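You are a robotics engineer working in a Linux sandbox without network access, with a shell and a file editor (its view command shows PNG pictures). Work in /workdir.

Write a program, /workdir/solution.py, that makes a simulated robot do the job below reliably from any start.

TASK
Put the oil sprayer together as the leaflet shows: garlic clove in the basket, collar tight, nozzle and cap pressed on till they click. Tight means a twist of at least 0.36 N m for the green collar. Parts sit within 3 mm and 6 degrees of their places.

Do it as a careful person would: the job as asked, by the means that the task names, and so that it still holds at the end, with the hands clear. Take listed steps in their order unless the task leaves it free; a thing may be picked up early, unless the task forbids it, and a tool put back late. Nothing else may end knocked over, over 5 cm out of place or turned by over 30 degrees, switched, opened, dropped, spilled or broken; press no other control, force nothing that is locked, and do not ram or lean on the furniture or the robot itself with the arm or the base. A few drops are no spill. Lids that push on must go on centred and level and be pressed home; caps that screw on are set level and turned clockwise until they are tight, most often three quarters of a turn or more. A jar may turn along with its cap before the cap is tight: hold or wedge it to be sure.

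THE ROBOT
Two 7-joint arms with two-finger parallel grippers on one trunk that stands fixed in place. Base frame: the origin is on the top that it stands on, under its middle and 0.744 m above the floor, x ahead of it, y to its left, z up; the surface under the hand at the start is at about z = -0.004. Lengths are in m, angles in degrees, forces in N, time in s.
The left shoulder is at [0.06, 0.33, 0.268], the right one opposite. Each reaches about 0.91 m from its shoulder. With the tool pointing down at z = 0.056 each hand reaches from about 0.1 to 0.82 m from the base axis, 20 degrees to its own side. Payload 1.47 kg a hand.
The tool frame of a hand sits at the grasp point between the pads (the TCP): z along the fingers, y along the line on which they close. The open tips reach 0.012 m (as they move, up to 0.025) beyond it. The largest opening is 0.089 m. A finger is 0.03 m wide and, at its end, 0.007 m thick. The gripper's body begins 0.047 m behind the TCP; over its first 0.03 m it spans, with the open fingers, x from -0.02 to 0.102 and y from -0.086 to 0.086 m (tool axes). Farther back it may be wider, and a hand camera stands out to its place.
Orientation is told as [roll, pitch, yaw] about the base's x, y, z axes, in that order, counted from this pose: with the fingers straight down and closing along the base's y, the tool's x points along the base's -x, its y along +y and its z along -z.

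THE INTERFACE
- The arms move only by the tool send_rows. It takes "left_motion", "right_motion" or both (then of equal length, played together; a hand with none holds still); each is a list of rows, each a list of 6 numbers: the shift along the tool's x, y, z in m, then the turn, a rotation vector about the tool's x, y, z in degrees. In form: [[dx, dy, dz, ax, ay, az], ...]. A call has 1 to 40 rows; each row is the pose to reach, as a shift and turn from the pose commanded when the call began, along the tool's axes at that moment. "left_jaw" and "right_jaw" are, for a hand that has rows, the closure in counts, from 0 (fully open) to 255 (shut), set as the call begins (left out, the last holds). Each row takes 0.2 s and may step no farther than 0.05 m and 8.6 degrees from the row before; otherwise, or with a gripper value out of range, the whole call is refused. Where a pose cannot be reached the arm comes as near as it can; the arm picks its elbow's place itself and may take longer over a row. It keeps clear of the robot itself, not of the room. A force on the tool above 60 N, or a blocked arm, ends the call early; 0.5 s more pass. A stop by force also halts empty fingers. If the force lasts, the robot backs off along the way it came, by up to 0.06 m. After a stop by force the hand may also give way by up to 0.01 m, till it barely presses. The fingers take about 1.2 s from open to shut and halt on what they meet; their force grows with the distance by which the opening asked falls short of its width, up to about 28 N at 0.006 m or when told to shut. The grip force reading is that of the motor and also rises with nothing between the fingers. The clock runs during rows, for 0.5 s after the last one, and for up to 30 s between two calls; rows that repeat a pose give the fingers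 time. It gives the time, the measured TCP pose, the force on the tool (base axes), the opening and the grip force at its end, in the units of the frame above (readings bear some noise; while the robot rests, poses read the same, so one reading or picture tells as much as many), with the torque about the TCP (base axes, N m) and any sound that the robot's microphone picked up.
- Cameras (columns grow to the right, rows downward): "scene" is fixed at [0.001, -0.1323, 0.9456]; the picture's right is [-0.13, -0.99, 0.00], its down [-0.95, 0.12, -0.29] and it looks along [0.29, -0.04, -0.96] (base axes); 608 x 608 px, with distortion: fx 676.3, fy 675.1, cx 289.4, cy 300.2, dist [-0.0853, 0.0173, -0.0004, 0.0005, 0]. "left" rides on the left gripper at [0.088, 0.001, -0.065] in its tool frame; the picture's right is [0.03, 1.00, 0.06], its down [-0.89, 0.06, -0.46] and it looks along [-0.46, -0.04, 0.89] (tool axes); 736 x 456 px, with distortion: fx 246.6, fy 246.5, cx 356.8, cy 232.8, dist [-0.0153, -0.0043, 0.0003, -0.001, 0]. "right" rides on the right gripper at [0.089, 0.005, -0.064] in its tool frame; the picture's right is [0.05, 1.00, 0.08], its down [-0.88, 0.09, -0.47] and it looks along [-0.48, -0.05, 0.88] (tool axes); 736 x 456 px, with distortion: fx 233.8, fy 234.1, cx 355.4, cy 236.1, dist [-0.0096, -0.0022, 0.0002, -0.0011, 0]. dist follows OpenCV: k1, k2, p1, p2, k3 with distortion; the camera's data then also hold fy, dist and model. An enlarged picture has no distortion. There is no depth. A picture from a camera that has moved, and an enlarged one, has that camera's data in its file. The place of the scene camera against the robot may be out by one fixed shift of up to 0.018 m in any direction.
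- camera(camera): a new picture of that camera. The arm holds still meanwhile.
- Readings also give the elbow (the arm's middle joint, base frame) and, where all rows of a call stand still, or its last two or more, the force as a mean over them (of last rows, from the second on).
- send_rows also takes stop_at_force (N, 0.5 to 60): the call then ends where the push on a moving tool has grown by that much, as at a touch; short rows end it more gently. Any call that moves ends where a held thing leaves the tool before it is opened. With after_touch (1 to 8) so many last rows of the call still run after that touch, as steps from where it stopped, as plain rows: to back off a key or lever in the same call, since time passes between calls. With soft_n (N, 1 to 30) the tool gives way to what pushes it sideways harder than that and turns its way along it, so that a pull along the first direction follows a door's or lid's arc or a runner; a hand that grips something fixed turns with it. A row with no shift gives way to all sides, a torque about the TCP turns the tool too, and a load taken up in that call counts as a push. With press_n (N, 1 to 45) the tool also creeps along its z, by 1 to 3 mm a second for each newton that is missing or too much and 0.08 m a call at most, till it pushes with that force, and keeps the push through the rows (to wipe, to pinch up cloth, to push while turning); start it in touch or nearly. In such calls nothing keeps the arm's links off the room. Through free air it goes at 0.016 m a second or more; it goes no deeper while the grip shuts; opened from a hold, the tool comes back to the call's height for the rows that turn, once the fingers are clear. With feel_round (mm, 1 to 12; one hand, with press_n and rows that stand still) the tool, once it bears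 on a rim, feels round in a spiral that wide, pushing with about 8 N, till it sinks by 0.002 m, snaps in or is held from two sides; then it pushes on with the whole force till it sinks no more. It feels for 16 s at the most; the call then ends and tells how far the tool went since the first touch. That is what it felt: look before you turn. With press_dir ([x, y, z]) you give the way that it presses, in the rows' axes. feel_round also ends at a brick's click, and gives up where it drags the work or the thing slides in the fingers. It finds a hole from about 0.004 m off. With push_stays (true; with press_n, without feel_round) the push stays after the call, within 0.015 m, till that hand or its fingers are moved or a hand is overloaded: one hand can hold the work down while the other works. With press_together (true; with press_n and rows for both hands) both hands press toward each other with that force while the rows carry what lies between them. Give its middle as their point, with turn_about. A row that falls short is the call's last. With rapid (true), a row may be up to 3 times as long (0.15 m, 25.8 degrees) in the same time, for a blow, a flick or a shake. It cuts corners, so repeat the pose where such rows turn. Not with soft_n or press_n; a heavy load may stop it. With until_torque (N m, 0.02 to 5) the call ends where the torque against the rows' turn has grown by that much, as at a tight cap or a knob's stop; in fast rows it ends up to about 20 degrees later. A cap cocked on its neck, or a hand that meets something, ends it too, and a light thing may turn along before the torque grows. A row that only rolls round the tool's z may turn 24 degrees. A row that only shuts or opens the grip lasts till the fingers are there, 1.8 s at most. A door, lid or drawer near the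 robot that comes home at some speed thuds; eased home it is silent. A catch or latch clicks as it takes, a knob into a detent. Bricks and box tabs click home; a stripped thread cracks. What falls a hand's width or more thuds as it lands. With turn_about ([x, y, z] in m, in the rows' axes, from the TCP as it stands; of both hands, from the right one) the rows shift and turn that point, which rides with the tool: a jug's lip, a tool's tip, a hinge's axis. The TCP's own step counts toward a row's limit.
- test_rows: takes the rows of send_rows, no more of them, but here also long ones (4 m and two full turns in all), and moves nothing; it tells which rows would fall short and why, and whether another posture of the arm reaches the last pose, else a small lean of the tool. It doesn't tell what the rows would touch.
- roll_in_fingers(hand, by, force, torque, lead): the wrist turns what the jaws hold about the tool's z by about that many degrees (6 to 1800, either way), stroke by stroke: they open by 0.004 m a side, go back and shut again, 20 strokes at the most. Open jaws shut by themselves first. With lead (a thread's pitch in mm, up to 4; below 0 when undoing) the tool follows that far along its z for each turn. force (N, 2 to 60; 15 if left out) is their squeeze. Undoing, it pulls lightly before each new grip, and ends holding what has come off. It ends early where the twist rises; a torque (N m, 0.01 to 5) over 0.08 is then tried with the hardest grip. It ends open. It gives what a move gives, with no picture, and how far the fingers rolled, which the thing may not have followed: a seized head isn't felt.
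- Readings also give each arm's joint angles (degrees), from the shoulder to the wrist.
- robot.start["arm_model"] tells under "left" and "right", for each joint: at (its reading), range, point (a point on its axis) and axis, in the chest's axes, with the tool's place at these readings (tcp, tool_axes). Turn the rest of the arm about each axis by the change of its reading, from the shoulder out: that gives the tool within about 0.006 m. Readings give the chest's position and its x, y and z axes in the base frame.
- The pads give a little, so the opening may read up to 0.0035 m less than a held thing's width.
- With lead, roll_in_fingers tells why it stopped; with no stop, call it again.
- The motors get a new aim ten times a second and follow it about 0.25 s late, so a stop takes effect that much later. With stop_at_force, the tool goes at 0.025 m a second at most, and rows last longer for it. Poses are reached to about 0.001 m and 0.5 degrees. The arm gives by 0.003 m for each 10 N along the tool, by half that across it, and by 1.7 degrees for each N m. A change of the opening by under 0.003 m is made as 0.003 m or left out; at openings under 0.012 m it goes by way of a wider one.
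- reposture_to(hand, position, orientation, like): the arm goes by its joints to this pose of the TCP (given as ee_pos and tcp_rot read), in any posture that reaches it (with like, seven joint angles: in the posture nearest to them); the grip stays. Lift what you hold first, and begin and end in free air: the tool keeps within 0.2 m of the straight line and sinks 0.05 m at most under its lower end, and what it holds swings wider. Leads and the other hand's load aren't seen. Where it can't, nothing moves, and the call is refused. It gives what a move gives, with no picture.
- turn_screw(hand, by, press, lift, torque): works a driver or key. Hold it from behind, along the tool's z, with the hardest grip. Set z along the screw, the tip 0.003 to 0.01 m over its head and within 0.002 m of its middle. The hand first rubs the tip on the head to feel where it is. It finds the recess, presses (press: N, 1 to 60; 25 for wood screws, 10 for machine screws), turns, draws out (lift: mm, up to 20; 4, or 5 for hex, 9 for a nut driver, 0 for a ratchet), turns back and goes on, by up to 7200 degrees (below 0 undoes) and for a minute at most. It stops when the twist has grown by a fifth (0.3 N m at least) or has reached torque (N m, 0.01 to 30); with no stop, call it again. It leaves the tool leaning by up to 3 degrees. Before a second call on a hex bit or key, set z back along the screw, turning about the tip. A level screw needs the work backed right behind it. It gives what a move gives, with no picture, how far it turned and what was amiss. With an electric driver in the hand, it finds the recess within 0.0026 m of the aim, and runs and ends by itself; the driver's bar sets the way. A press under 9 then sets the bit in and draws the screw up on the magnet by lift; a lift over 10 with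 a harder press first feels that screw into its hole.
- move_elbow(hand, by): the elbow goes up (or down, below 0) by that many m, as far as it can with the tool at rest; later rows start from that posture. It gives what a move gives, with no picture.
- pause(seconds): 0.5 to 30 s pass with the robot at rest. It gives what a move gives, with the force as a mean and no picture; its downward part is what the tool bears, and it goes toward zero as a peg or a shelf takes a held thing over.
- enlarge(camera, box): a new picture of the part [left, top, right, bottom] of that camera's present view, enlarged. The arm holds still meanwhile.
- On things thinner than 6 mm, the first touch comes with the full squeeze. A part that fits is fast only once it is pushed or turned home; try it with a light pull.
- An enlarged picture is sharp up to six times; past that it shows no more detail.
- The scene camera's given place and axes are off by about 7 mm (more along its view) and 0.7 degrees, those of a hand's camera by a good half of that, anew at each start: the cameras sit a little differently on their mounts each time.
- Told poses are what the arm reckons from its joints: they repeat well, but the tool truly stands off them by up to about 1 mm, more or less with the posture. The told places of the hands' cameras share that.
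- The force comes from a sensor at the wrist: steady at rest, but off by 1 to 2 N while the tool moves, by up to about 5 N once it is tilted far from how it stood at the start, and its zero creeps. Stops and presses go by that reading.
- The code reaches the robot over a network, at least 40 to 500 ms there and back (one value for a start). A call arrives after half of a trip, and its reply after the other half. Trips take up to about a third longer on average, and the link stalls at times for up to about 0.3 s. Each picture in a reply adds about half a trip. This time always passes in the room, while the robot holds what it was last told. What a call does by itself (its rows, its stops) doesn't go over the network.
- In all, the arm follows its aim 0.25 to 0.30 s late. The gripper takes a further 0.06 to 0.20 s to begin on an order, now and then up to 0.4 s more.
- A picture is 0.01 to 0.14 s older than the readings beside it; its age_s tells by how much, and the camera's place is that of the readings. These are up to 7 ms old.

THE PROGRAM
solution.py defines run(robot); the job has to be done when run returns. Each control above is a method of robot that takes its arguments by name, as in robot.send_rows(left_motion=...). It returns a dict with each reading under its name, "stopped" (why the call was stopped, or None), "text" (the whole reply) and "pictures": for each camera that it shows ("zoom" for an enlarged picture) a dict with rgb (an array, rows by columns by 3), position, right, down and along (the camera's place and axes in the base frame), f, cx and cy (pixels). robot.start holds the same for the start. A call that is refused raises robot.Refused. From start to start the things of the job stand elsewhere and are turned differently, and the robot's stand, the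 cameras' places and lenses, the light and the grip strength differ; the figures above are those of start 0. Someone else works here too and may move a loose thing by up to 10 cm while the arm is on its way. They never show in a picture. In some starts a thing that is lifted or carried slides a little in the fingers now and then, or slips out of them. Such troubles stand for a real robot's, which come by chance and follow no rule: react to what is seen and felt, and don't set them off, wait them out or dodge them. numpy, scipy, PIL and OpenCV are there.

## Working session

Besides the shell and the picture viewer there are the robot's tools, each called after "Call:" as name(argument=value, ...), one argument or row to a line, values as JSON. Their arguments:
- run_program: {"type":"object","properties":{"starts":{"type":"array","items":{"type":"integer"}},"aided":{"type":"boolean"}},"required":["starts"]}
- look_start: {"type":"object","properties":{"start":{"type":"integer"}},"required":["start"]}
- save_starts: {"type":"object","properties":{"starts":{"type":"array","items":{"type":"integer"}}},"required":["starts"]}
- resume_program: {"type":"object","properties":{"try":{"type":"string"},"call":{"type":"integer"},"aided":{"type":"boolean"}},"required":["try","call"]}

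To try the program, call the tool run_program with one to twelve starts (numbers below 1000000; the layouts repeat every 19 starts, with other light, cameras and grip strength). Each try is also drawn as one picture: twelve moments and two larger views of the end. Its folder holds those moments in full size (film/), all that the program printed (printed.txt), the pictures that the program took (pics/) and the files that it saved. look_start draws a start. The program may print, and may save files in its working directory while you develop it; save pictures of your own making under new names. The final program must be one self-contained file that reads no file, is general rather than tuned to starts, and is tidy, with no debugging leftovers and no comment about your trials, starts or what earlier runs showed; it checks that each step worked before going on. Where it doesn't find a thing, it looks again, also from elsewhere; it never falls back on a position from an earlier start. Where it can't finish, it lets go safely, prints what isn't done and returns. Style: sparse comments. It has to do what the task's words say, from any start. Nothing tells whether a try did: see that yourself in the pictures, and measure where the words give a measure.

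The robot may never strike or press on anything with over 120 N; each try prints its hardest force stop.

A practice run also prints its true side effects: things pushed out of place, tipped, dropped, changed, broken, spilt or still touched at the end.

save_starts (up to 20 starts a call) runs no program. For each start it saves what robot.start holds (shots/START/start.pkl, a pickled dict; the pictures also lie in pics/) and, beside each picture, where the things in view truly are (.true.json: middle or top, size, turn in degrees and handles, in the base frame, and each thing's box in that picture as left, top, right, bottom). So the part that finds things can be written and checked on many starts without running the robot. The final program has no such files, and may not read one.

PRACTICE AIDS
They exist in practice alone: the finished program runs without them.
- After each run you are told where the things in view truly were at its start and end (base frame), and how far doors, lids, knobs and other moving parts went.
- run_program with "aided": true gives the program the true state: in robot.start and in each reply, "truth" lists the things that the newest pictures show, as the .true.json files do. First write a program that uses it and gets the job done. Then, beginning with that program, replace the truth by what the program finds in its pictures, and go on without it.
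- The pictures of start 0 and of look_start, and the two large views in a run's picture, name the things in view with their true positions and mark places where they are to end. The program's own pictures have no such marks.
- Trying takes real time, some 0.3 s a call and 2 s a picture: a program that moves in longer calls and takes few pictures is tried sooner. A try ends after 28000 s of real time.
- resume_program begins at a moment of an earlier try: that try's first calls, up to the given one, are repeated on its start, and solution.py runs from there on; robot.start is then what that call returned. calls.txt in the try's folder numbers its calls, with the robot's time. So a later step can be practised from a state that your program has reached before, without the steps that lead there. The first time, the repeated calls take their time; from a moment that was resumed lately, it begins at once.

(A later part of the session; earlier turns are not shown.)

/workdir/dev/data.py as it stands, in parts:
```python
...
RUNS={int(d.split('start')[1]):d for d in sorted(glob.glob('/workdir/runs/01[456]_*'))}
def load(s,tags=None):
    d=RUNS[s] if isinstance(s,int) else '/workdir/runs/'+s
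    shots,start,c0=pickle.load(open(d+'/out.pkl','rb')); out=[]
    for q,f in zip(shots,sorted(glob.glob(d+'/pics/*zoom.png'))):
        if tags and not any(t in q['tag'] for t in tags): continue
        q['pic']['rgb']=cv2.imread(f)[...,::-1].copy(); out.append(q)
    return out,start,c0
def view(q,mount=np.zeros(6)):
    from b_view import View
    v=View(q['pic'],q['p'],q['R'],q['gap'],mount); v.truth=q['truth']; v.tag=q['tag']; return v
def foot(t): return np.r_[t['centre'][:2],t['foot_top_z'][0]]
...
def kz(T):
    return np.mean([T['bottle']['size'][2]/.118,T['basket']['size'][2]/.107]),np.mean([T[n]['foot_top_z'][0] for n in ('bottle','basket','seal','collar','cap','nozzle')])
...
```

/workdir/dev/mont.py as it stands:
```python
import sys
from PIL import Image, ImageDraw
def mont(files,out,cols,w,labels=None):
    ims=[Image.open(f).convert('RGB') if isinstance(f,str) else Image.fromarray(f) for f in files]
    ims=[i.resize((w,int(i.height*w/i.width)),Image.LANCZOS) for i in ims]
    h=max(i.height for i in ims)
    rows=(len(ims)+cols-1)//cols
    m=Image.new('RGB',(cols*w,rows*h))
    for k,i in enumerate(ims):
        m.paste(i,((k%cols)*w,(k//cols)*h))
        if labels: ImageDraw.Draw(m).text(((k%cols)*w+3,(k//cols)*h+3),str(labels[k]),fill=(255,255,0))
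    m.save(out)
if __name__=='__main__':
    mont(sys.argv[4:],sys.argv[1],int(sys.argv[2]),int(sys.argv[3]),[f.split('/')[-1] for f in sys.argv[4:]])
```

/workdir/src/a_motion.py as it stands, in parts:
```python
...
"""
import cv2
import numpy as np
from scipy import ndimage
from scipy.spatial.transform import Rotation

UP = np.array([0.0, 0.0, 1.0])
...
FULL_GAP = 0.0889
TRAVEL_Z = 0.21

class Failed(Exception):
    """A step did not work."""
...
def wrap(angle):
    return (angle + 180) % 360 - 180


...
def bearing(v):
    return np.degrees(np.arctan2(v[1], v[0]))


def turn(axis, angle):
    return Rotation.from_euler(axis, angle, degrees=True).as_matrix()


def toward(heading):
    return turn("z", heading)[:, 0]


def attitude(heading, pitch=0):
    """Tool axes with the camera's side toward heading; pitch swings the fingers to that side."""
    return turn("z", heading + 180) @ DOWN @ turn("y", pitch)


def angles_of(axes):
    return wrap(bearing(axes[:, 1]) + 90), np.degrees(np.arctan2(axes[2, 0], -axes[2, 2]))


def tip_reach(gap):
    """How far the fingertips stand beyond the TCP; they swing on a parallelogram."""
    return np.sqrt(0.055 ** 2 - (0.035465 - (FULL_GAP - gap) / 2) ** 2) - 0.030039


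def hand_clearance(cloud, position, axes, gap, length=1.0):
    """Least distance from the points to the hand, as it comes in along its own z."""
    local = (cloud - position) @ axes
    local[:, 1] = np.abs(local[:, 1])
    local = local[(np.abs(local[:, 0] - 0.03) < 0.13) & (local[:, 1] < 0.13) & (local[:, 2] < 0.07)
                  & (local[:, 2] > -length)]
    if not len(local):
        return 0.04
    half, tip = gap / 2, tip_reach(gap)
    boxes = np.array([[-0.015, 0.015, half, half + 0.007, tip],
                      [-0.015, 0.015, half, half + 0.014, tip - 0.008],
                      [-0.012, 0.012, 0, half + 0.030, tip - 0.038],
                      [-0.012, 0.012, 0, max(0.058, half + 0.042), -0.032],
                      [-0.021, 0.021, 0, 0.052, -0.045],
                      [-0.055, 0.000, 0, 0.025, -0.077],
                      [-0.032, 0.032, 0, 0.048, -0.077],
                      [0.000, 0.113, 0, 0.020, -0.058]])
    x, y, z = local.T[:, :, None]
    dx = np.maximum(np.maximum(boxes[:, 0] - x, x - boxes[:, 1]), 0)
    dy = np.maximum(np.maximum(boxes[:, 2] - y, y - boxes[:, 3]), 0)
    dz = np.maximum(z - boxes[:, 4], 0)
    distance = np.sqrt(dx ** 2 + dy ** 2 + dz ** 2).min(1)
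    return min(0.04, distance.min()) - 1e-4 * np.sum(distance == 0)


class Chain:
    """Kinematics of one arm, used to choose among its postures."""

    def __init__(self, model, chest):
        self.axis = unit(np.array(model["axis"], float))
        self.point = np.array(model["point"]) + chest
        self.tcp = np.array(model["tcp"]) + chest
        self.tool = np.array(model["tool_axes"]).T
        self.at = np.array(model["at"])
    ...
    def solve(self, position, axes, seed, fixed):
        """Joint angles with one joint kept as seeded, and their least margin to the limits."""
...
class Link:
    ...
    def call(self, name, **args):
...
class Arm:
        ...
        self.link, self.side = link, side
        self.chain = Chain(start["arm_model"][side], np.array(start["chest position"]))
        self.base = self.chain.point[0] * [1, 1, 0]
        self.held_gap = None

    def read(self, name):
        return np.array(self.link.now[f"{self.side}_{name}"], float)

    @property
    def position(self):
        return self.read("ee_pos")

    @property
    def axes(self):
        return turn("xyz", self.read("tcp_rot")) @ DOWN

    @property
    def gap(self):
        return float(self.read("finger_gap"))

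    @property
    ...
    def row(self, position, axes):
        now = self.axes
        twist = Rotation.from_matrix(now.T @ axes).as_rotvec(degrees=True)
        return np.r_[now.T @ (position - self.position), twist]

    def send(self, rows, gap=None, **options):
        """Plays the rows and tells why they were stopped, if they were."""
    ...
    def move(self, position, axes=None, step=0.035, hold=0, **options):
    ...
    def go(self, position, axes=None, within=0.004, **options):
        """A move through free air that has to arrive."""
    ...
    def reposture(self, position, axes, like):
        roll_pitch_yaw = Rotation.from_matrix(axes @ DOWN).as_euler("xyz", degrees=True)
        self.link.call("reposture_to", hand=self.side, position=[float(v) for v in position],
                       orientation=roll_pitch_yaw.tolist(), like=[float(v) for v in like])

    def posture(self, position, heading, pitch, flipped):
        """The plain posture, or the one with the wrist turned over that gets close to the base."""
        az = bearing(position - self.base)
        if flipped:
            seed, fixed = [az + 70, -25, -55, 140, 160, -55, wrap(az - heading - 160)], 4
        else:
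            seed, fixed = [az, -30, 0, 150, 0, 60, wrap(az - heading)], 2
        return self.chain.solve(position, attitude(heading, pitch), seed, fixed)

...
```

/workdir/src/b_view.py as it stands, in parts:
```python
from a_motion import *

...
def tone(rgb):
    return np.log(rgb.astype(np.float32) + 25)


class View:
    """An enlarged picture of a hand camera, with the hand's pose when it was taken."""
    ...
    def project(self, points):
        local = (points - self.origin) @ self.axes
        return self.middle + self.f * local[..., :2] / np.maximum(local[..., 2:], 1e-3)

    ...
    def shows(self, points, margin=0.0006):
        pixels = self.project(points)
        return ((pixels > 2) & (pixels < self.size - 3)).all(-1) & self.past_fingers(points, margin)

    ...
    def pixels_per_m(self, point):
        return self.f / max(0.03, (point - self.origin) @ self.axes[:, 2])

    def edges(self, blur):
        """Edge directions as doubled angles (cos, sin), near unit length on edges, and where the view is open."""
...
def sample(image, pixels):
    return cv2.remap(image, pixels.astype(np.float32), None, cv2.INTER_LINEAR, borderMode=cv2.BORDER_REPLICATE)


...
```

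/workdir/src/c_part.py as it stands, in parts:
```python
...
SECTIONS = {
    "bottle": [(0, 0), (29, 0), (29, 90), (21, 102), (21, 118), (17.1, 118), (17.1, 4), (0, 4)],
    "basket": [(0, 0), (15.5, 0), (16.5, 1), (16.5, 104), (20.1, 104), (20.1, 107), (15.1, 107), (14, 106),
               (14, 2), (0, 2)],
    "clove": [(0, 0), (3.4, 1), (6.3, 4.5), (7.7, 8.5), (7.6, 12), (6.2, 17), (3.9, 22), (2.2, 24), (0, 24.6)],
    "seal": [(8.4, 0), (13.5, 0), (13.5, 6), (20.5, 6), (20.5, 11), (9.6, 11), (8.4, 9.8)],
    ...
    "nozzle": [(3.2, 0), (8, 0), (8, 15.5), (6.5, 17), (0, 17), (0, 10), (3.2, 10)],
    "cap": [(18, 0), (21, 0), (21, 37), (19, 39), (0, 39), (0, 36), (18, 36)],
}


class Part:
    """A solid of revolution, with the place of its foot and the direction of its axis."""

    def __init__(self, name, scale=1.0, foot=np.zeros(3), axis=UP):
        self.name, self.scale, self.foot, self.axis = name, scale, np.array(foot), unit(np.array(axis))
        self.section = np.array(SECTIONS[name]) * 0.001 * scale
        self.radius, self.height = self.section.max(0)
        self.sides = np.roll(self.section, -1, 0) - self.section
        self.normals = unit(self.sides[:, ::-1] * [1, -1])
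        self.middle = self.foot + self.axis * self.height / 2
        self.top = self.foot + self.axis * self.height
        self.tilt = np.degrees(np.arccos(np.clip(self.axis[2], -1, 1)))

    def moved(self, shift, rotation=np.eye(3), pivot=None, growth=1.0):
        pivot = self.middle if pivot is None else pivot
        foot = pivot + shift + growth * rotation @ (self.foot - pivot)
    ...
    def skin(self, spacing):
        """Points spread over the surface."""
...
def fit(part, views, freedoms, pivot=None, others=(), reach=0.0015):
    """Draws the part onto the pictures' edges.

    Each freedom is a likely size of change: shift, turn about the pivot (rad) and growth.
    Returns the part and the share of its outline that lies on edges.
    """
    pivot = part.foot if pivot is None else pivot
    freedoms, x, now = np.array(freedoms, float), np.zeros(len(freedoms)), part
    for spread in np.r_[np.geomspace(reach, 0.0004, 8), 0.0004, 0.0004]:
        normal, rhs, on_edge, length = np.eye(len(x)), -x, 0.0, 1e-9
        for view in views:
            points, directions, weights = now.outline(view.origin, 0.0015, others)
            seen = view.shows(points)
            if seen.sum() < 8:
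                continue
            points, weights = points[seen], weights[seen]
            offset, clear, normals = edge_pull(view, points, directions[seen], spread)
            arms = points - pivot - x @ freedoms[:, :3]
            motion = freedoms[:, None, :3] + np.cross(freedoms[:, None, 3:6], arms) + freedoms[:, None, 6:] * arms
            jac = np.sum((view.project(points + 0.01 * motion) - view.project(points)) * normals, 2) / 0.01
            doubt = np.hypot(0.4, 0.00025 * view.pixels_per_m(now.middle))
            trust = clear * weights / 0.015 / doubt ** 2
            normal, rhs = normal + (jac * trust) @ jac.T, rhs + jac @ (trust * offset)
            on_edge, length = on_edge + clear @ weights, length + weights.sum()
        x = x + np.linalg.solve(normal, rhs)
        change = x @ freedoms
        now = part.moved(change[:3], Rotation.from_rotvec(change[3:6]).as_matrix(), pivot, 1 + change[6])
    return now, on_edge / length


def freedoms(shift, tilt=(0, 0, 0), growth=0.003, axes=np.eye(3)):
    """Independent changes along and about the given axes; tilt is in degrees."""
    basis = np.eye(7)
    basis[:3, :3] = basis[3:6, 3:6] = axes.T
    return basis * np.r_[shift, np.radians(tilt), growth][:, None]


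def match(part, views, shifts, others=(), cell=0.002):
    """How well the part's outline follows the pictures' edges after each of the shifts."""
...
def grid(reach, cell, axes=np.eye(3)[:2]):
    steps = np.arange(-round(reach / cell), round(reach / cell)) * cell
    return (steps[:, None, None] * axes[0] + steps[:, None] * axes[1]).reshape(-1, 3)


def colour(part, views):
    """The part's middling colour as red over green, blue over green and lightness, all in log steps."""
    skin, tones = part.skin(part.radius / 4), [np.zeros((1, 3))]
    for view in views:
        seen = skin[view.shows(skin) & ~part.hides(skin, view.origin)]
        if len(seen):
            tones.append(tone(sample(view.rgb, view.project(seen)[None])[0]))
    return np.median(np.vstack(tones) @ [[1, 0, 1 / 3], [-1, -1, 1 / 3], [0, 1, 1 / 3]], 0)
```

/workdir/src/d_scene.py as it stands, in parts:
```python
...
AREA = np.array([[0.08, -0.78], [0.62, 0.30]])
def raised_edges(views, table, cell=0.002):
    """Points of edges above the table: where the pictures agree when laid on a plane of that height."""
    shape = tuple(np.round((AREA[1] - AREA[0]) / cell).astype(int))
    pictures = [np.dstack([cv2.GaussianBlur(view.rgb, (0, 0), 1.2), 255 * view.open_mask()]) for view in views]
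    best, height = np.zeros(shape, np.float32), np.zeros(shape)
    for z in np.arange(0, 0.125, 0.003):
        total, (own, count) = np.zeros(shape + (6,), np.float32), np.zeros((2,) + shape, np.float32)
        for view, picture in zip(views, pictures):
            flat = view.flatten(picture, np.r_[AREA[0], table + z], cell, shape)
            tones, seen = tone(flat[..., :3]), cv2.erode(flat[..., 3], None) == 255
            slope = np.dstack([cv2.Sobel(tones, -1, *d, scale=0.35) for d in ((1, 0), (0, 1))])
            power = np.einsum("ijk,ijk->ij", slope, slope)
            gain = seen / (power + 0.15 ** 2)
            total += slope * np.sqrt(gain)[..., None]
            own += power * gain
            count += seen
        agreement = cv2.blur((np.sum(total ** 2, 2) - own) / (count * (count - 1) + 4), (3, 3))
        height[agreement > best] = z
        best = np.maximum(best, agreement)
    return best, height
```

```bash
cd /workdir && for d in 016_start11 016_start22 016_start10; do echo $d; grep "'nozzle'\|'cap'" runs/$d/log.txt | grep send_rows | python -c "
import sys,re
on=False
for l in sys.stdin:
    if 'touch' in l: on=True; n=0; print()
    if on:
        m=re.search(r'r \[(.*?)\].*F\[(.*?)\].* g([\d.]+).*\(.(\w+)., \[(.*?)\], \S+, (\d+)',l)
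        print('%s z%s F%s o%s t%s%s;'%(m[4][0],m[1].split()[2],m[2].split()[2],m[5].split()[2][2:],m[6],' SNAP' if 'snap' in l else ''),end=' ')
        if n==0: g=float(m[3])
        n+=1
        if float(m[3])>g+5: on=False
"; echo; grep "nozzle after\|cap after" runs/$d/printed.txt; done
```

```text
016_start11

n z175.6 F1.7 o155 t0; n z175.1 F3.2 o155 t0; n z174.3 F7.1 o154 t0; n z173.8 F9.5 o153 t0; n z173.8 F13.7 o153 t0; n z173.5 F16.5 o153 t0; n z173.2 F19.5 o153 t1; n z171.7 F20.3 o152 t1; n z170.8 F21.6 o151 t2; n z168.4 F21.8 o151 t5; n z166.3 F21.5 o151 t6; n z165.1 F21.8 o151 t5; n z164.8 F25.5 o151 t5; n z164.7 F27.8 o151 t5; n z160.2 F22.2 o151 t4; n z160.7 F7.8 o151 t4; n z161.3 F-0.1 o152 t3; 
c z167.4 F0.7 o145 t0; c z167.4 F5.2 o145 t0; c z167.3 F9.5 o145 t0; c z167.2 F14.0 o145 t1; c z166.6 F16.2 o145 t2; c z165.1 F15.3 o145 t3; c z164.2 F16.4 o145 t3; c z161.4 F15.2 o145 t3; c z161.3 F20.9 o145 t3; c z157.8 F15.4 o145 t2; c z157.3 F20.4 o145 t2; c z153.6 F16.2 o145 t2; c z154.4 F3.6 o145 t2; c z152.4 F0.2 o145 t1; 
nozzle after [-1.      0.      4.5966] 3 [ 0. -1.  0.] 834
cap after [0.     1.     1.5085] 1 [0. 0. 0.] 931
016_start22

n z170.4 F1.5 o15 t0; n z170.0 F4.0 o149 t0; n z169.5 F7.0 o149 t0; n z169.0 F9.7 o148 t0; n z167.5 F11.7 o147 t0; n z167.1 F13.5 o147 t0; n z162.8 F8.8 o142 t0 SNAP; n z162.9 F2.4 o143 t0; n z161.4 F0.2 o142 t1; 
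c z158.6 F1.2 o14 t0; c z158.5 F4.9 o14 t0; c z158.4 F9.9 o14 t0; c z158.2 F14.9 o14 t1; c z157.1 F17.8 o139 t0 SNAP; c z157.4 F0.3 o139 t0; c z157.3 F-0.1 o139 t0; 
nozzle after [1.     0.     0.5932] 1 [1. 1. 0.] 736
cap after [-2.      0.      1.0169] 0 [-2.  0.  0.] 805
016_start10

n z169.2 F-1.8 o149 t0; n z167.9 F-1.3 o147 t0; n z168.0 F3.0 o147 t0; n z167.7 F7.4 o147 t1; n z165.4 F7.5 o145 t0 SNAP; n z165.3 F0.6 o145 t0; n z165.3 F0.3 o145 t0; 
c z163.8 F1.7 o142 t0; c z163.6 F4.9 o142 t0; c z163.3 F9.0 o142 t0; c z163.2 F13.6 o142 t0; c z162.1 F15.3 o141 t0 SNAP; c z162.6 F3.5 o141 t0; c z161.3 F0.5 o141 t0; 
nozzle after [0.     1.     1.0949] 0 [0. 1. 0.] 978
cap after [-2.      0.     -0.2373] 0 [-2.  0.  0.] 1048
```

```bash
cd /workdir && cp src/a_motion.py dev/a_motion_old.py && sed -i 's/^from a_motion import/from a_motion_old import/' dev/aided1.py && python - <<'E'
s=open('src/a_motion.py').read()
s=s.replace('TRAVEL_Z = 0.21','TRAVEL_Z = 0.23')
s=s.replace('''import cv2
import numpy as np
from scipy import ndimage
''','''from collections import namedtuple

import cv2
import numpy as np
from scipy import ndimage
from scipy.spatial import cKDTree
''')
a=s.index('def hand_clearance'); b=s.index('class Chain')
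s=s[:a]+'''def hand_boxes(gap):
    """The hand as boxes in tool axes: x from, x to, |y| from, |y| to, and z at their front."""
    half, tip = gap / 2, tip_reach(gap)
    return np.array([[-0.015, 0.015, half, half + 0.007, tip],
                     [-0.015, 0.015, half, half + 0.014, tip - 0.008],
                     [-0.012, 0.012, 0, half + 0.030, tip - 0.038],
                     [-0.012, 0.012, 0, max(0.058, half + 0.042), -0.032],
                     [-0.021, 0.021, 0, 0.052, -0.045],
                     [-0.055, 0.000, 0, 0.025, -0.077],
                     [-0.032, 0.032, 0, 0.048, -0.077],
                     [0.000, 0.113, 0, 0.020, -0.058]])


def hand_depth(axes, gap):
    """How far the hand reaches below its TCP."""
    boxes = hand_boxes(gap)
    return -np.min(boxes[:, :2] * axes[2, 0] + boxes[:, 4:] * axes[2, 2])


def hand_clearance(cloud, position, axes, gap):
    """Least distance from the points to the hand and wrist; below zero if some lie inside."""
    x, y, z = ((cloud - position) @ axes).T
    near = (np.abs(x - 0.03) < 0.11) & (np.abs(y) < 0.11) & (z < 0.05) & (z > -0.28)
    x, y, z, boxes = x[near, None], np.abs(y[near, None]), z[near, None], hand_boxes(gap)
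    dx = np.maximum(np.maximum(boxes[:, 0] - x, x - boxes[:, 1]), 0)
    dy = np.maximum(np.maximum(boxes[:, 2] - y, y - boxes[:, 3]), 0)
    distance = np.sqrt((dx ** 2 + dy ** 2 + np.maximum(z - boxes[:, 4], 0) ** 2).min(1))
    return distance.min(initial=0.025) - 1e-4 * np.sum(distance == 0)


'''+s[b:]
s=s.replace('''    @property
    def flipped(self):
        return abs(self.read("joint angles")[4]) > 95

''','')
a=s.index('    def posture(self')
s=s[:a]+'''    def posture(self, position, heading, pitch=0):
        """Joint angles with the elbow up, and their least margin to the limits."""
        az = bearing(position - self.base)
        return self.chain.solve(position, attitude(heading, pitch), [az, -30, 0, 150, 0, 60, wrap(az - heading)], 2)

    def wrist_angle(self, position, heading):
        """Roughly the last joint's angle from the middle of its range."""
        return wrap(heading - bearing(position - self.base))

    def radius(self, position):
        return np.linalg.norm((position - self.base)[..., :2], axis=-1)

    def suits(self, position, heading, pitch):
        """Whether the pose is within the joints' ranges and keeps the hand off the arm's own base."""
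        axes = attitude(heading, pitch)
        return (abs(self.wrist_angle(position, heading)) < 145
                and self.radius(position + axes @ [0.112, 0, -0.08]) > 0.105
                and self.radius(position + axes @ [0, 0, -0.1]) > 0.13
                and self.posture(position, heading, pitch)[1] > 4)

    def route(self, start, goal, step=0.035, least=1):
        """Points on a way that bends round the arm's own base, each with the share of its main leg done."""
        def outside(point):
            return point + (point - self.base) * [1, 1, 0] * max(0, 0.22 / self.radius(point) - 1)

        def leg(a, b, count=0):
            count = int(np.ceil(max(count, np.linalg.norm(b - a) / step)))
            return [(a + (b - a) * (i + 1) / count, (i + 1) / count) for i in range(count)]

        return ([(at, 0) for at, _ in leg(start, outside(start))]
                + [(outside(at), share) for at, share in leg(outside(start), outside(goal), least)]
                + [(at, 1) for at, _ in leg(outside(goal), goal)])

    def glide(self, position, heading, pitch=0, gap=None):
        """Travels through free air, turning the way that the wrist allows."""
        start, (heading0, pitch0) = self.position, angles_of(self.axes)
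        sweep = (bearing(position - self.base) + self.wrist_angle(position, heading)
                 - bearing(start - self.base) - self.wrist_angle(start, heading0))
        way = self.route(start, position, 0.02 if self.held_gap else 0.035, 1 + np.hypot(sweep, pitch - pitch0) // 7.8)
        poses = [(at, attitude(heading0 + sweep * t, pitch0 + (pitch - pitch0) * t)) for at, t in way + way[-1:]]
        for first in range(0, len(poses), 22):
            chunk = poses[first:first + 22]
            if self.send([self.row(*pose) for pose in chunk], gap=gap):
                raise Failed(f"the {self.side} hand met something on its way")
            miss = self.row(*chunk[-1])
            if np.linalg.norm(miss[:3]) > 0.004 or np.linalg.norm(miss[3:]) > 0.75:
                self.go(*chunk[-1])

    def rise(self, height):
        if self.position[2] < height - 0.002:
            self.move(np.r_[self.position[:2], height], step=0.025)

    def straighten(self):
        """Takes up the plain posture in the open air in front of the arm."""
        spot = self.base + [0.25, -0.22, 0.36]
        self.rise(0.38)
        self.reposture(spot, attitude(-90), self.posture(spot, -90)[0])

    def travel(self, position, heading, pitch=0, gap=None):
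        self.rise(min(0.3, position[2]))
        q = self.read("joint angles")
        if not self.held_gap and (abs(q[2]) > 60 or abs(q[4]) > 120):
            self.straighten()
        self.glide(position, heading, pitch, gap)
'''
open('src/a_motion.py','w').write(s)

s=open('src/b_view.py').read()
s+='''

class Eye:
    """The camera on a hand."""

    def __init__(self, arm):
        picture = arm.link.robot.start["pictures"][arm.side]
        self.arm, self.mount = arm, np.zeros(6)
        self.first = View(picture, arm.position, arm.axes, arm.gap, self.mount)

    def picture(self, middle, zoom):
        arm, size = self.arm, self.first.size
        half = size / 2 / np.clip(zoom, 1.01, 6)
        middle = np.clip(middle, half, size - half)
        reply = arm.link.call("enlarge", camera=arm.side, box=[int(v) for v in (*middle - half, *middle + half)])
        return View(reply["pictures"]["zoom"], arm.position, arm.axes, arm.gap, self.mount)

    def overview(self):
        return self.picture(self.first.middle - [0, 0.13 * self.first.f], 400 / self.first.f)

    def look(self, point, span):
        """A picture that is span high at the point."""
        position, axes, _ = self.first.hand
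        point = position + axes @ self.arm.axes.T @ (point - self.arm.position)
        return self.picture(self.first.project(point), self.first.size[1] / span / self.first.pixels_per_m(point))
'''
open('src/b_view.py','w').write(s)

s=open('src/c_part.py').read()
s=s.replace('''(0, 36), (18, 36)],
}
''','''(0, 36), (18, 36)],
    "washer": [(4.5, 0), (11.7, 0), (11.7, 5), (4.5, 5)],
}
# Ranges of red over green, blue over green and lightness, in log steps from white.
COLOURS = {
    "bottle": [(-0.12, 0.14), (-0.5, -0.12), (-1.2, -0.4)],
    "basket": [(0.0, 0.32), (-0.4, 0.08), (-1.3, -0.2)],
    "clove": [(0.0, 0.14), (-0.3, -0.08), (-0.65, 0.0)],
    "seal": [(-0.7, -0.15), (0.2, 0.7), (-1.2, 0.0)],
    "pump": [(-0.06, 0.1), (-0.13, 0.08), (-0.7, 0.3)],
    "collar": [(-0.4, -0.04), (-0.6, -0.15), (-1.3, -0.5)],
    "nozzle": [(-0.4, 0.05), (-0.6, -0.16), (-1.3, -0.6)],
    "cap": [(-0.05, 0.32), (-0.4, 0.1), (-1.2, 0.2)],
    "washer": [(-0.05, 0.4), (-1.2, -0.25), (-1.0, 0.3)],
}
''')
s=s.replace('''-1, 1)))

    def moved''','''-1, 1)))
        self.lowest = self.foot[2] + np.min(self.section @ [-np.hypot(*self.axis[:2]), self.axis[2]])

    def moved''')
s=s.replace('''    return np.median(np.vstack(tones) @ [[1, 0, 1 / 3], [-1, -1, 1 / 3], [0, 1, 1 / 3]], 0)''','''    return np.median(shades(np.vstack(tones)), 0)''')
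s=s.replace('''tones.append(tone(sample(view.rgb, view.project(seen)[None])[0]))''','''tones.append(sample(view.rgb, view.project(seen)[None])[0])''')
s=s.replace('''def colour(part, views):
    """The part's middling colour as red over green, blue over green and lightness, all in log steps."""
''','''def shades(rgb):
    return tone(rgb) @ [[1, 0, 1 / 3], [-1, -1, 1 / 3], [0, 1, 1 / 3]]


def colour(part, views):
''')
open('src/c_part.py','w').write(s)

s=open('src/d_scene.py').read()
s=s.replace('''        best = np.maximum(best, agreement)
    return best, height
''','''        best = np.maximum(best, agreement)
        if z < 0.004:
            grain = best
    raised = (height > 0.008) & (best > 0.42) & (best > grain + 0.15)
    raised = ndimage.binary_propagation(raised & (best > 0.56), mask=raised) & (best > 0.9 * cv2.dilate(best, None))
    return np.column_stack([AREA[0] + cell * np.argwhere(raised), table + height[raised]])


def leaflet_faces(features, table):
    """Points on the leaflets that lean back along the table's far side."""
    lean = np.tan(np.radians(25))
    x, y, z = (features - table * UP)[(features[:, 2] > table + 0.03) & (features[:, 0] > 0.35)].T
    front, points = x - lean * z, [np.zeros((0, 3))]
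    for at in np.arange(*AREA[:, 1], 0.008) if len(x) > 30 else ():
        near = np.argsort(np.abs(y - at))[:30]
        heights = np.r_[0.003, 0.01:0.28:0.01]
        points.append(np.column_stack([np.median(front[near]) + lean * heights, 0 * heights + at, table + heights]))
    return np.vstack(points)


def columns(tops, table):
    """The points, each with others below it down to the table."""
    points = np.vstack([tops - drop * UP for drop in np.arange(0, 0.35, 0.015)])
    return points[points[:, 2] > table]


def robot_posts():
    circle = np.array([toward(heading) for heading in range(-120, 121, 8)])
    return np.vstack([[x, y, 0.33] + radius * circle
                      for x, y, radius in ((0.06, -0.33, 0.063), (0.06, 0.33, 0.063), (0.0, -0.014, 0.07))])


def leaning(tilt, heading):
    return turn("yz", [tilt, heading])[:, 2]


class Scene:
    """Where the parts and the other things are."""

    def __init__(self):
        self.table = self.white = None
        self.scale = 1.0
        self.parts = {}
        self.stack = ["bottle"]
        self.fixtures = np.zeros((0, 3))

    def cloud(self, without=()):
        return np.vstack([self.fixtures] + [part.skin(0.005) for part in self.others(*without)])

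    def others(self, *names):
        return [part for name, part in self.parts.items() if name not in names]

    def update(self, part):
        """Notes where a part is; what is assembled moves as one."""
        if part.name in self.stack and part.name in self.parts:
            shift = (part.middle - self.parts[part.name].middle) * [1, 1, 0]
            self.parts.update({name: self.parts[name].moved(shift) for name in self.stack})
        self.parts[part.name] = part

    def resting(self, name, spot, axis, scale=None):
        part = Part(name, scale or self.scale, axis=axis)
        return part.moved(np.r_[spot[:2] - part.middle[:2], self.table - part.lowest])

    def judge(self, part, views, others=(), shaded=False):
        """How well edges and colour bear the part out; from about 0.3 on it is there."""
        low, high = np.array(COLOURS[part.name]).T
        seen = colour(part, views) - self.white
        off = np.maximum(np.maximum(low - seen, seen - high) - shaded * np.array([0.08, 0.12, 1]), 0)
        return match(part, views, np.zeros((1, 3)), others)[0] - off @ [1.5, 1.5, 0.5]

    def peaks(self, name, views, spots, axes, lifts=(0,), cell=0.002, scale=None):
        """The best poses of a part on the table round the spots, best first."""
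        shifts, found = grid(0.032, cell), []
        for spot in spots:
            poses = [self.resting(name, spot, axis, scale).moved(lift * UP) for axis in axes for lift in lifts]
            scores = np.array([match(pose, views, shifts, cell=cell) for pose in poses])
            best = scores.max(0).reshape(round(len(shifts) ** 0.5), -1)
            for i in np.flatnonzero((best == ndimage.maximum_filter(best, round(0.026 / cell))) & (best > 0.05)):
                found.append((best.flat[i], poses[scores[:, i].argmax()].moved(shifts[i])))
        return sorted(found, key=lambda peak: -peak[0])

    def measure(self, views, features):
        """Takes the light's colour, the table's height and the size of the parts from the first pictures."""
        seen = shades(np.vstack([view.rgb[::8, ::8].reshape(-1, 3) for view in views]))
        self.white = np.median(seen[seen[:, 2] >= np.percentile(seen[:, 2], 70)], 0)
        low = features[features[:, 2] < 0.02, 2]
        self.table = np.median(low[np.abs(low - np.median(low)) < 0.005])
        tall = [peak for name in ("basket", "bottle") for scale in (0.92, 0.96, 1.0, 1.04, 1.08)
                for peak in self.peaks(name, views, TILES, [UP], cell=0.004, scale=scale)[:1]]
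        sized = [fit(part, views, freedoms([0.003, 0.003, 0.0003], growth=0.03), reach=0.003)[0] for _, part in tall]
        self.scale = max(sized, key=lambda part: self.judge(part, views)).scale

    def candidates(self, name, views):
        axes = [toward(heading) for heading in range(0, 360, 45)] if name == "clove" else [UP]
        lifts = (0, 0.005) if name in ("pump", "basket") else (0,)
        play = freedoms([0.002, 0.002, 0.0015], [0, 0, 20])
        parts = [fit(part, views, play, part.middle)[0] for _, part in self.peaks(name, views, TILES, axes, lifts)
                 [:8 if name in ("clove", "nozzle") else 3]]
        return [(self.judge(part, views), part) for part in parts]

    def survey(self, views, features):
        """Finds the bottle and the loose parts anew; a washer that looks like the clove is told apart."""
        if self.table is None:
            self.measure(views, features)
        names = [name for name in SECTIONS if name not in self.stack[1:]]
        found = {}
        for score, part in sorted((c for name in names for c in self.candidates(name, views)), key=lambda c: -c[0]):
            taken = any(np.linalg.norm((part.middle - other.middle)[:2]) < 0.8 * (part.radius + other.radius)
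                        for other in found.values())
            if part.name not in found and not taken and score > {"clove": 0.2, "washer": 0.42}.get(part.name, 0.27):
                found[part.name] = part
        for name in names:
            if name in found:
                self.update(found[name])
            elif name != "bottle" or len(self.stack) == 1:
                self.parts.pop(name, None)
        tops = raised_edges(views, self.table)
        for part in self.parts.values():
            tops = tops[cKDTree(part.skin(0.003)[:, :2]).query(tops[:, :2])[0] > 0.008]
        tops[tops[:, 2] > self.table + 0.07, 2] += 0.02
        self.fixtures = np.vstack([columns(np.vstack([tops, robot_posts()]), self.table),
                                   leaflet_faces(features, self.table)])
''')
s=s.replace('''0.30]])
''','''0.30]])
TILES = [np.array([x, y]) for x in np.arange(0.13, 0.56, 0.064) for y in np.arange(-0.72, 0.2, 0.064)]
''',1)
open('src/d_scene.py','w').write(s)
E
cat >> dev/data.py <<'E'
def scene(s,fresh=False):
    from d_scene import Scene
    V,m,P,T=survey(s); f=f'/workdir/dev/cache/scene{s}.pkl'
    if fresh or not os.path.exists(f):
        sc=Scene(); sc.survey(V,P); pickle.dump(sc,open(f,'wb'))
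    return pickle.load(open(f,'rb')),V,m,T
E
cat > /tmp/v9.py <<'E'
import sys,time; sys.path.insert(0,'/workdir/dev')
from data import *
from d_scene import *
cv2.setNumThreads(1)
for s in sorted(RUNS)[int(sys.argv[1])::2]:
    t0=time.time(); sc,V,m,T=scene(s,True); k,z0=kz(T); T['washer']=T['bronze washer']
    print('%2d dz %.1f dk %.1f%%'%(s,(sc.table-z0)*1e3,(sc.scale/k-1)*100),' '.join('%s %.1f/%.2f'%(n[:3],np.linalg.norm((sc.parts[n].middle-T[n]['centre'])[:2])*1e3,sc.judge(sc.parts[n],V)) if n in sc.parts else n+' MISSING' for n in SECTIONS),'yaw %.0f'%wrap(bearing(sc.parts['clove'].axis)-T['clove']['yaw']),'%.0fs'%(time.time()-t0),len(sc.fixtures),flush=True)
E
export OMP_NUM_THREADS=1 OPENBLAS_NUM_THREADS=1; python /tmp/v9.py 0 & python /tmp/v9.py 1; wait
```

```text
 1 dz 0.7 dk -1.5% bot 0.4/0.61 bas 0.7/0.53 clo 1.0/0.43 sea 0.9/0.61 pum 0.8/0.47 col 1.2/0.49 noz 1.0/0.55 cap 1.0/0.50 was 0.8/0.51 yaw -2 27s 15684
 2 dz 0.0 dk 0.0% bot 1.1/0.53 bas 0.6/0.55 clo 2.3/0.29 sea 0.7/0.60 pum 0.7/0.49 col 1.0/0.52 noz 1.2/0.46 cap 1.2/0.53 was 1.6/0.48 yaw -168 29s 15715
 3 dz 1.4 dk -0.3% bot 0.6/0.50 bas 1.0/0.58 clo 0.6/0.43 sea 0.7/0.60 pum 0.4/0.44 col 1.0/0.51 noz 0.7/0.51 cap 1.0/0.49 washer MISSING yaw -154 29s 15531
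 4 dz 0.2 dk -0.9% bot 0.4/0.48 bas 0.7/0.46 clo 1.6/0.40 sea 0.8/0.63 pum 0.5/0.46 col 0.5/0.47 noz 0.2/0.53 cap 0.1/0.50 washer MISSING yaw -0 29s 15033
 5 dz -0.7 dk -0.1% bot 0.7/0.45 bas 0.6/0.53 clo 0.8/0.47 sea 0.9/0.63 pum 0.1/0.49 col 0.7/0.52 noz 0.9/0.42 cap 0.5/0.50 washer MISSING yaw 2 28s 16391
 6 dz 0.3 dk -1.5% bot 0.6/0.55 bas 0.8/0.52 clo 1.0/0.46 sea 1.1/0.62 pum 0.7/0.48 col 0.5/0.52 noz 0.1/0.49 cap 0.3/0.51 was 1.0/0.44 yaw -153 29s 14433
 7 dz -0.4 dk -0.1% bot 2.2/0.54 bas 2.0/0.54 clo 2.1/0.44 sea 2.5/0.64 pum 1.2/0.47 col 1.8/0.49 noz 2.3/0.47 cap 2.3/0.46 washer MISSING yaw 3 29s 16395
 8 dz 0.0 dk -0.1% bot 0.6/0.49 bas 0.8/0.55 clo 0.8/0.40 sea 0.5/0.65 pum 0.8/0.45 col 0.6/0.50 noz 0.6/0.55 cap 0.3/0.48 washer MISSING yaw -152 28s 15305
 9 dz 0.7 dk -0.9% bot 0.3/0.53 bas 0.4/0.45 clo 0.5/0.37 sea 0.8/0.61 pum 0.6/0.51 col 0.5/0.49 noz 0.3/0.36 cap 0.4/0.38 was 0.4/0.49 yaw -154 29s 13551
10 dz -0.2 dk -1.1% bot 0.6/0.53 bas 0.5/0.48 clo 0.9/0.48 sea 0.8/0.64 pum 0.3/0.47 col 0.5/0.52 noz 0.9/0.42 cap 0.7/0.52 was 0.7/0.44 yaw 4 29s 15105
11 dz 0.3 dk -1.3% bot 0.9/0.57 bas 0.7/0.56 clo 1.3/0.54 sea 0.8/0.65 pum 0.2/0.45 col 0.3/0.47 noz 1.0/0.44 cap 0.4/0.51 was 0.6/0.44 yaw 5 29s 16342
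12 dz -0.5 dk -0.6% bot 0.4/0.52 bas 0.7/0.57 clo 1.2/0.46 sea 1.3/0.65 pum 0.2/0.46 col 0.5/0.52 noz 0.9/0.47 cap 1.1/0.51 washer MISSING yaw 1 29s 12040
13 dz -0.3 dk -0.1% bot 0.9/0.49 bas 0.8/0.49 clo 2.3/0.40 sea 0.5/0.62 pum 1.1/0.49 col 1.0/0.52 noz 1.1/0.46 cap 1.4/0.49 washer MISSING yaw -178 28s 16100
14 dz 0.6 dk -1.0% bot 0.3/0.55 bas 0.6/0.53 clo 0.9/0.48 sea 0.0/0.55 pum 0.7/0.43 col 0.2/0.53 noz 0.5/0.57 cap 0.3/0.57 was 0.4/0.50 yaw 3 29s 13612
15 dz 0.9 dk -0.4% bot 0.3/0.52 bas 1.1/0.59 clo 2.6/0.42 sea 0.7/0.61 pum 1.4/0.42 col 0.6/0.47 noz 1.3/0.40 cap 1.3/0.46 was 1.8/0.45 yaw -2 27s 17661
16 dz -0.6 dk 0.1% bot 0.5/0.49 bas 0.4/0.59 clo 0.8/0.52 sea 0.1/0.68 pum 0.4/0.47 col 0.5/0.50 noz 0.8/0.41 cap 0.5/0.50 washer MISSING yaw 0 28s 15116
17 dz -0.0 dk -0.1% bot 0.7/0.53 bas 0.4/0.60 clo 1.0/0.44 sea 1.6/0.64 pum 1.0/0.45 col 1.6/0.50 noz 0.6/0.49 cap 0.6/0.52 washer MISSING yaw -156 28s 16492
18 dz 0.8 dk -0.5% bot 0.3/0.49 bas 0.5/0.51 clo 0.5/0.50 sea 0.1/0.63 pum 0.7/0.45 col 0.3/0.47 noz 0.6/0.42 cap 0.7/0.55 was 0.1/0.50 yaw -169 28s 11882
19 dz 0.1 dk -0.7% bot 0.4/0.45 bas 0.4/0.56 clo 0.7/0.51 sea 0.6/0.62 pum 0.4/0.43 col 0.2/0.49 noz 0.5/0.45 cap 0.4/0.46 washer MISSING yaw 5 30s 16098
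22 dz -0.0 dk -0.3% bot 0.5/0.49 bas 1.2/0.56 clo 0.3/0.45 sea 0.9/0.65 pum 0.9/0.47 col 0.5/0.53 noz 0.4/0.47 cap 0.7/0.49 was 0.8/0.48 yaw -164 29s 17326
```

```bash
cd /workdir && cat > /tmp/v10.py <<'E'
import sys,time; sys.path.insert(0,'/workdir/dev')
from data import *
from d_scene import *
ims=[]
for s in sorted(RUNS):
    sc,V,m,T=scene(s); k,z0=kz(T); t=T['clove']
    S=load(s,['clove hover'])[0]
    if not S: continue
    v=view(S[0],m)
    a,b=np.mgrid[-.016:.016:.00016,-.016:.016:.00016]*k
    X=np.array(t['centre'])+b[...,None]*toward(t['yaw'])-a[...,None]*toward(t['yaw']+90)
    ims.append(np.clip(sample(v.rgb,v.project(X))*1.4,0,255).astype(np.uint8)); print(s,(np.array(t['size'])/k*1e3).round(1),end=' ')
mont(ims,'/tmp/c.png',9,200)
E
python /tmp/v10.py
```

```text
1 [24.4 15.9 13.8] 2 [23.9 16.6 14.5] 4 [23.6 16.7 13.8] 6 [24.2 16.1 14.1] 7 [24. 16. 14.] 8 [24.2 16.7 13.9] 9 [23.6 16.4 14.4] 10 [24.2 16.8 13.7] 11 [23.9 16.6 14.5] 12 [24.  16.3 14.4] 13 [24.3 16.6 14.6] 14 [23.6 16.7 13.8] 15 [24.3 16.9 13.7] 16 [23.6 16.7 13.8] 17 [24. 16. 14.] 18 [24. 16. 14.] 19 [24. 16. 14.] 22 [23.6 16.1 13.9] 
```

View /tmp/c.png

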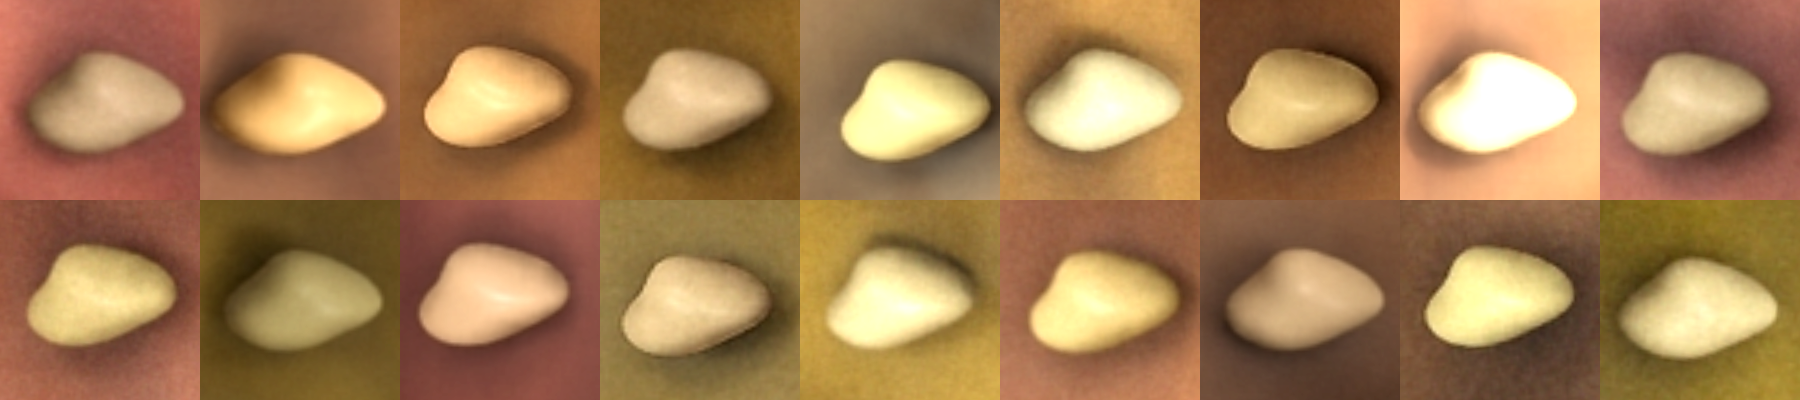

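```bash
cd /workdir && python - <<'E'
import re
s=open('src/c_part.py').read()
s=re.sub(r'    "clove": \[\(0, 0\).*\n','    "clove": [(0, 0), (3, 1.2), (5.5, 4), (7.3, 8), (7.8, 12), (7.3, 16), (5.5, 20), (3, 22.8), (0, 24)],\n',s)
s=s.replace('''    Returns the part and the share of its outline that lies on edges.
''','').replace('normal, rhs, on_edge, length = np.eye(len(x)), -x, 0.0, 1e-9','normal, rhs = np.eye(len(x)), -x').replace('''            on_edge, length = on_edge + clear @ weights, length + weights.sum()
''','').replace('return now, on_edge / length','return now')
open('src/c_part.py','w').write(s)
s=open('src/d_scene.py').read()
s=s.replace('reach=0.003)[0]','reach=0.003)').replace('part.middle)[0] for','part.middle) for').replace('range(0, 360, 45)','range(0, 180, 36)')
s+='''
    def locate(self, poses, shifts, views, play, others=(), pivot=None):
        """The part as the pictures show it near one of the poses, and how well they bear that out."""
        scores = np.array([match(pose, views, shifts, others) for pose in poses])
        pose, shift = np.unravel_index(scores.argmax(), scores.shape)
        part = fit(poses[pose].moved(shifts[shift]), views, play, pivot, others)
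        return part, self.judge(part, views, others, shaded=True)
'''
open('src/d_scene.py','w').write(s)
E
export OMP_NUM_THREADS=1 OPENBLAS_NUM_THREADS=1; (python /tmp/v9.py 0 & python /tmp/v9.py 1; wait) | sed -E 's/.*(clo [^ ]*).*(yaw [^ ]*).*/\1 \2/' | tr '\n' ';'; echo
cat > /tmp/v11.py <<'E'
import sys,time; sys.path.insert(0,'/workdir/dev')
from data import *
from d_scene import *
N='bottle basket seal pump collar nozzle cap'.split()
TG=dict(basket='bottle',clove='basket',seal='basket',pump='seal',collar='pump',nozzle='pump',cap='collar')
E={}
for s in sorted(RUNS):
    sc,V,m,T=scene(s); k,z0=kz(T); K={n:sc.scale for n in SECTIONS}
    for q in load(s,['close','held','target','hover','after'])[0]:
        n,kind=q['tag'].split(); v=view(q,m)
        if kind=='target': n=TG[n]
        t=v.truth[n]
        if q['tag']=='clove after': continue
        A=attitude(angles_of(q['R'])[0])
        p=Part(n,K[n],axis=UP if n!='clove' else toward(t['yaw']+12)); p0=p.moved(t['centre']-p.middle); p=p0.moved(UP*(sc.table-z0))
        oth=[Part(x,k,foot(v.truth[x])) for x in N if x!=n]
        if not v.shows(p.top[None])[0] and kind!='held': continue
        def loc(p):
            if kind=='held':
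                c=q['p']+q['R'][:,2]*.017
                return sc.locate([p.moved(0*UP,Rotation.from_rotvec(A[:,1]*a,degrees=True).as_matrix(),c) for a in range(-12,13,3)],grid(.006,.001,A.T[::2]),[v],freedoms([.003,.001,.003],[.3,3,0],.003,A),(),c)
            if kind=='after': return sc.locate([p.moved(UP*d) for d in (0,.002,.004,.006)],grid(.005,.001),[v],freedoms([.002,.002,.003],[3,3,0]),oth,p.top)
            return sc.locate([p],grid(.012,.001),[v],freedoms([.003,.003,.0005],[0,0,20],.01 if kind=='close' and n!='clove' else .003),oth,p.middle)
        f,c=loc(p)
        if kind=='close': K[n]=f.scale
        c2=max(loc(p.moved(A[:,1]*sg*(p.radius+.017)))[1] for sg in (1,-1)) if kind in('hover','close','target') else 0
        E.setdefault((kind,n),[]).append(np.r_[((f.foot-p0.foot) if n!='clove' else f.middle-p0.middle)@A*1000,(f.scale/k-1)*100,f.tilt-t['tilt'],c,c2])
        if n!='clove' and (t['tilt']>1 or f.tilt>2.5): print(s,q['tag'],t['tilt'],round(f.tilt,1),end='; ')
print(); np.set_printoptions(precision=1)
for kk,x in sorted(E.items(),key=str): x=np.array(x); print('%-14s'%' '.join(kk),np.mean(x,0)[:5],np.std(x,0)[:5],'true %.2f..%.2f false %.2f'%(x[:,5].min(),x[:,5].max(),x[:,6].max()))
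E
time python /tmp/v11.py
```

```text
clo 1.3/0.33 yaw -6;clo 2.0/0.36 yaw -174;clo 1.2/0.46 yaw 12;clo 1.0/0.34 yaw -0;clo 0.4/0.44 yaw 8;clo 1.2/0.47 yaw 8;clo 2.3/0.41 yaw 4;clo 1.3/0.40 yaw 26;clo 0.5/0.48 yaw -165;clo 0.1/0.37 yaw 11;clo 1.1/0.42 yaw 4;clo 1.6/0.52 yaw 8;clo 0.4/0.45 yaw -171;clo 0.5/0.45 yaw 4;clo 0.8/0.46 yaw -177;clo 2.5/0.32 yaw -0;clo 0.4/0.58 yaw 11;clo 1.0/0.43 yaw 13;clo 0.6/0.49 yaw 11;clo 0.7/0.47 yaw -171;
7 basket held 2 5.9; 10 seal held 2 2.4; 11 pump held 1 2.6; 11 nozzle held 0 3.5; 11 nozzle after 3 2.0; 12 seal held 3 3.1; 15 seal held 3 0.3; 16 basket held 4 9.5; 17 pump held 1 15.2; 17 nozzle after 2 1.0; 22 nozzle held 0 11.5; 
after basket   [ 0.2 -0.6 -0.8 -0.2  0.4] [0.7 0.4 0.7 0.4 0.2] true 0.57..0.74 false 0.00
after cap      [ 0.1 -0.2  0.1 -0.3  0.2] [0.3 0.6 0.5 0.5 0.2] true 0.47..0.59 false 0.00
after collar   [-0.1 -0.2  0.2 -0.7  0.4] [0.5 0.5 0.6 0.4 0.1] true 0.44..0.55 false 0.00
after nozzle   [-0.1 -0.1  0.4 -0.8 -0.4] [0.5 0.4 0.3 0.5 0.5] true 0.39..0.48 false 0.00
after pump     [-0.3 -0.1 -0.9 -0.4  0.8] [0.3 0.5 0.5 0.5 0.1] true 0.40..0.52 false 0.00
after seal     [ 0.4 -0.2 -0.1 -0.6  0.3] [0.8 0.4 0.5 0.5 0.1] true 0.67..0.72 false 0.00
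close basket   [ 0.3  0.  -0.  -0.2  0. ] [0.5 0.5 0.6 0.4 0. ] true 0.50..0.67 false 0.28
close cap      [ 0.3 -0.1 -0.2 -0.5  0. ] [0.7 0.3 0.3 0.5 0. ] true 0.48..0.60 false 0.22
close clove    [ 0.1 -0.3 -0.1 -0.6 90. ] [2.2 0.5 0.4 0.5 0. ] true 0.26..0.59 false 0.43
close collar   [ 0.2 -0.2 -0.2 -0.7  0. ] [0.3 0.5 0.4 0.4 0. ] true 0.50..0.56 false 0.03
close nozzle   [ 0.1 -0.  -0.1 -0.9  0. ] [0.4 0.3 0.3 0.5 0. ] true 0.58..0.68 false 0.22
close pump     [-0.  -0.2 -0.2 -0.4  0. ] [0.5 0.4 0.4 0.5 0. ] true 0.42..0.51 false 0.15
close seal     [ 0.  -0.2 -0.1 -0.7  0. ] [0.8 0.4 0.5 0.5 0. ] true 0.61..0.72 false -0.12
held basket    [-0.1 -0.2  0.6 -0.2  0.7] [3.2 0.5 2.1 0.4 1.5] true 0.26..0.63 false 0.00
held cap       [ 0.2 -0.4 -0.1 -0.4  0.1] [0.5 0.2 0.3 0.5 0.4] true 0.41..0.54 false 0.00
held clove     [ 4.1 -0.4 -1.8 -0.6 88.5] [13.8  0.5  5.3  0.5  8.1] true -0.00..0.46 false 0.00
held collar    [-0.3 -0.3  0.  -0.7  0.3] [0.6 0.4 0.4 0.4 0.4] true 0.40..0.51 false 0.00
held nozzle    [-0.9 -0.2  0.2 -0.9  2.5] [0.6 0.3 1.1 0.5 3.6] true 0.35..0.49 false 0.00
held pump      [-1.7 -0.1  0.4 -0.4  1.6] [3.1 0.5 4.  0.5 3.5] true 0.17..0.42 false 0.00
held seal      [-1.7 -0.   1.4 -0.6  0.2] [0.6 0.4 0.8 0.5 1. ] true 0.51..0.62 false 0.00
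hover basket   [ 0.3 -0.  -0.3 -0.4  0. ] [0.5 0.6 0.6 0.4 0. ] true 0.52..0.69 false 0.24
hover cap      [ 0.3 -0.2 -0.1 -0.7  0. ] [0.6 0.3 0.3 0.5 0. ] true 0.39..0.58 false 0.21
hover clove    [-0.1 -0.2 -0.1 -0.6 90. ] [0.8 0.6 0.5 0.5 0. ] true 0.39..0.54 false 0.25
hover collar   [ 0.2 -0.3 -0.2 -0.8  0. ] [0.4 0.5 0.5 0.4 0. ] true 0.48..0.60 false 0.01
hover nozzle   [ 0.2 -0.1 -0.1 -0.6  0. ] [0.4 0.4 0.3 0.6 0. ] true 0.39..0.58 false 0.12
hover pump     [ 0.2 -0.2 -0.4 -0.5  0. ] [0.4 0.5 0.4 0.5 0. ] true 0.44..0.55 false 0.13
hover seal     [-0.1 -0.3 -0.  -0.7  0. ] [0.8 0.5 0.5 0.5 0. ] true 0.64..0.74 false -0.15
target basket  [ 0.4 -0.3 -0.4 -0.1  0. ] [0.5 0.4 0.4 0.4 0. ] true 0.51..0.74 false 0.23
target bottle  [ 0.3 -0.3 -0.2 -0.5  0. ] [0.7 0.4 0.5 0.4 0. ] true 0.41..0.69 false 0.25
target collar  [ 0.2 -0.5 -0.1 -0.7  0. ] [0.4 0.4 0.3 0.4 0. ] true 0.41..0.50 false 0.04
target pump    [ 0.3 -0.2 -0.3 -0.3  0. ] [0.5 0.4 0.4 0.5 0. ] true -0.08..0.56 false 0.17
target seal    [ 0.6 -0.3 -0.3 -0.6  0. ] [0.5 0.4 0.5 0.5 0. ] true 0.66..0.71 false -0.06
real	1m4.798s
user	1m2.315s
sys	0m1.372s
```

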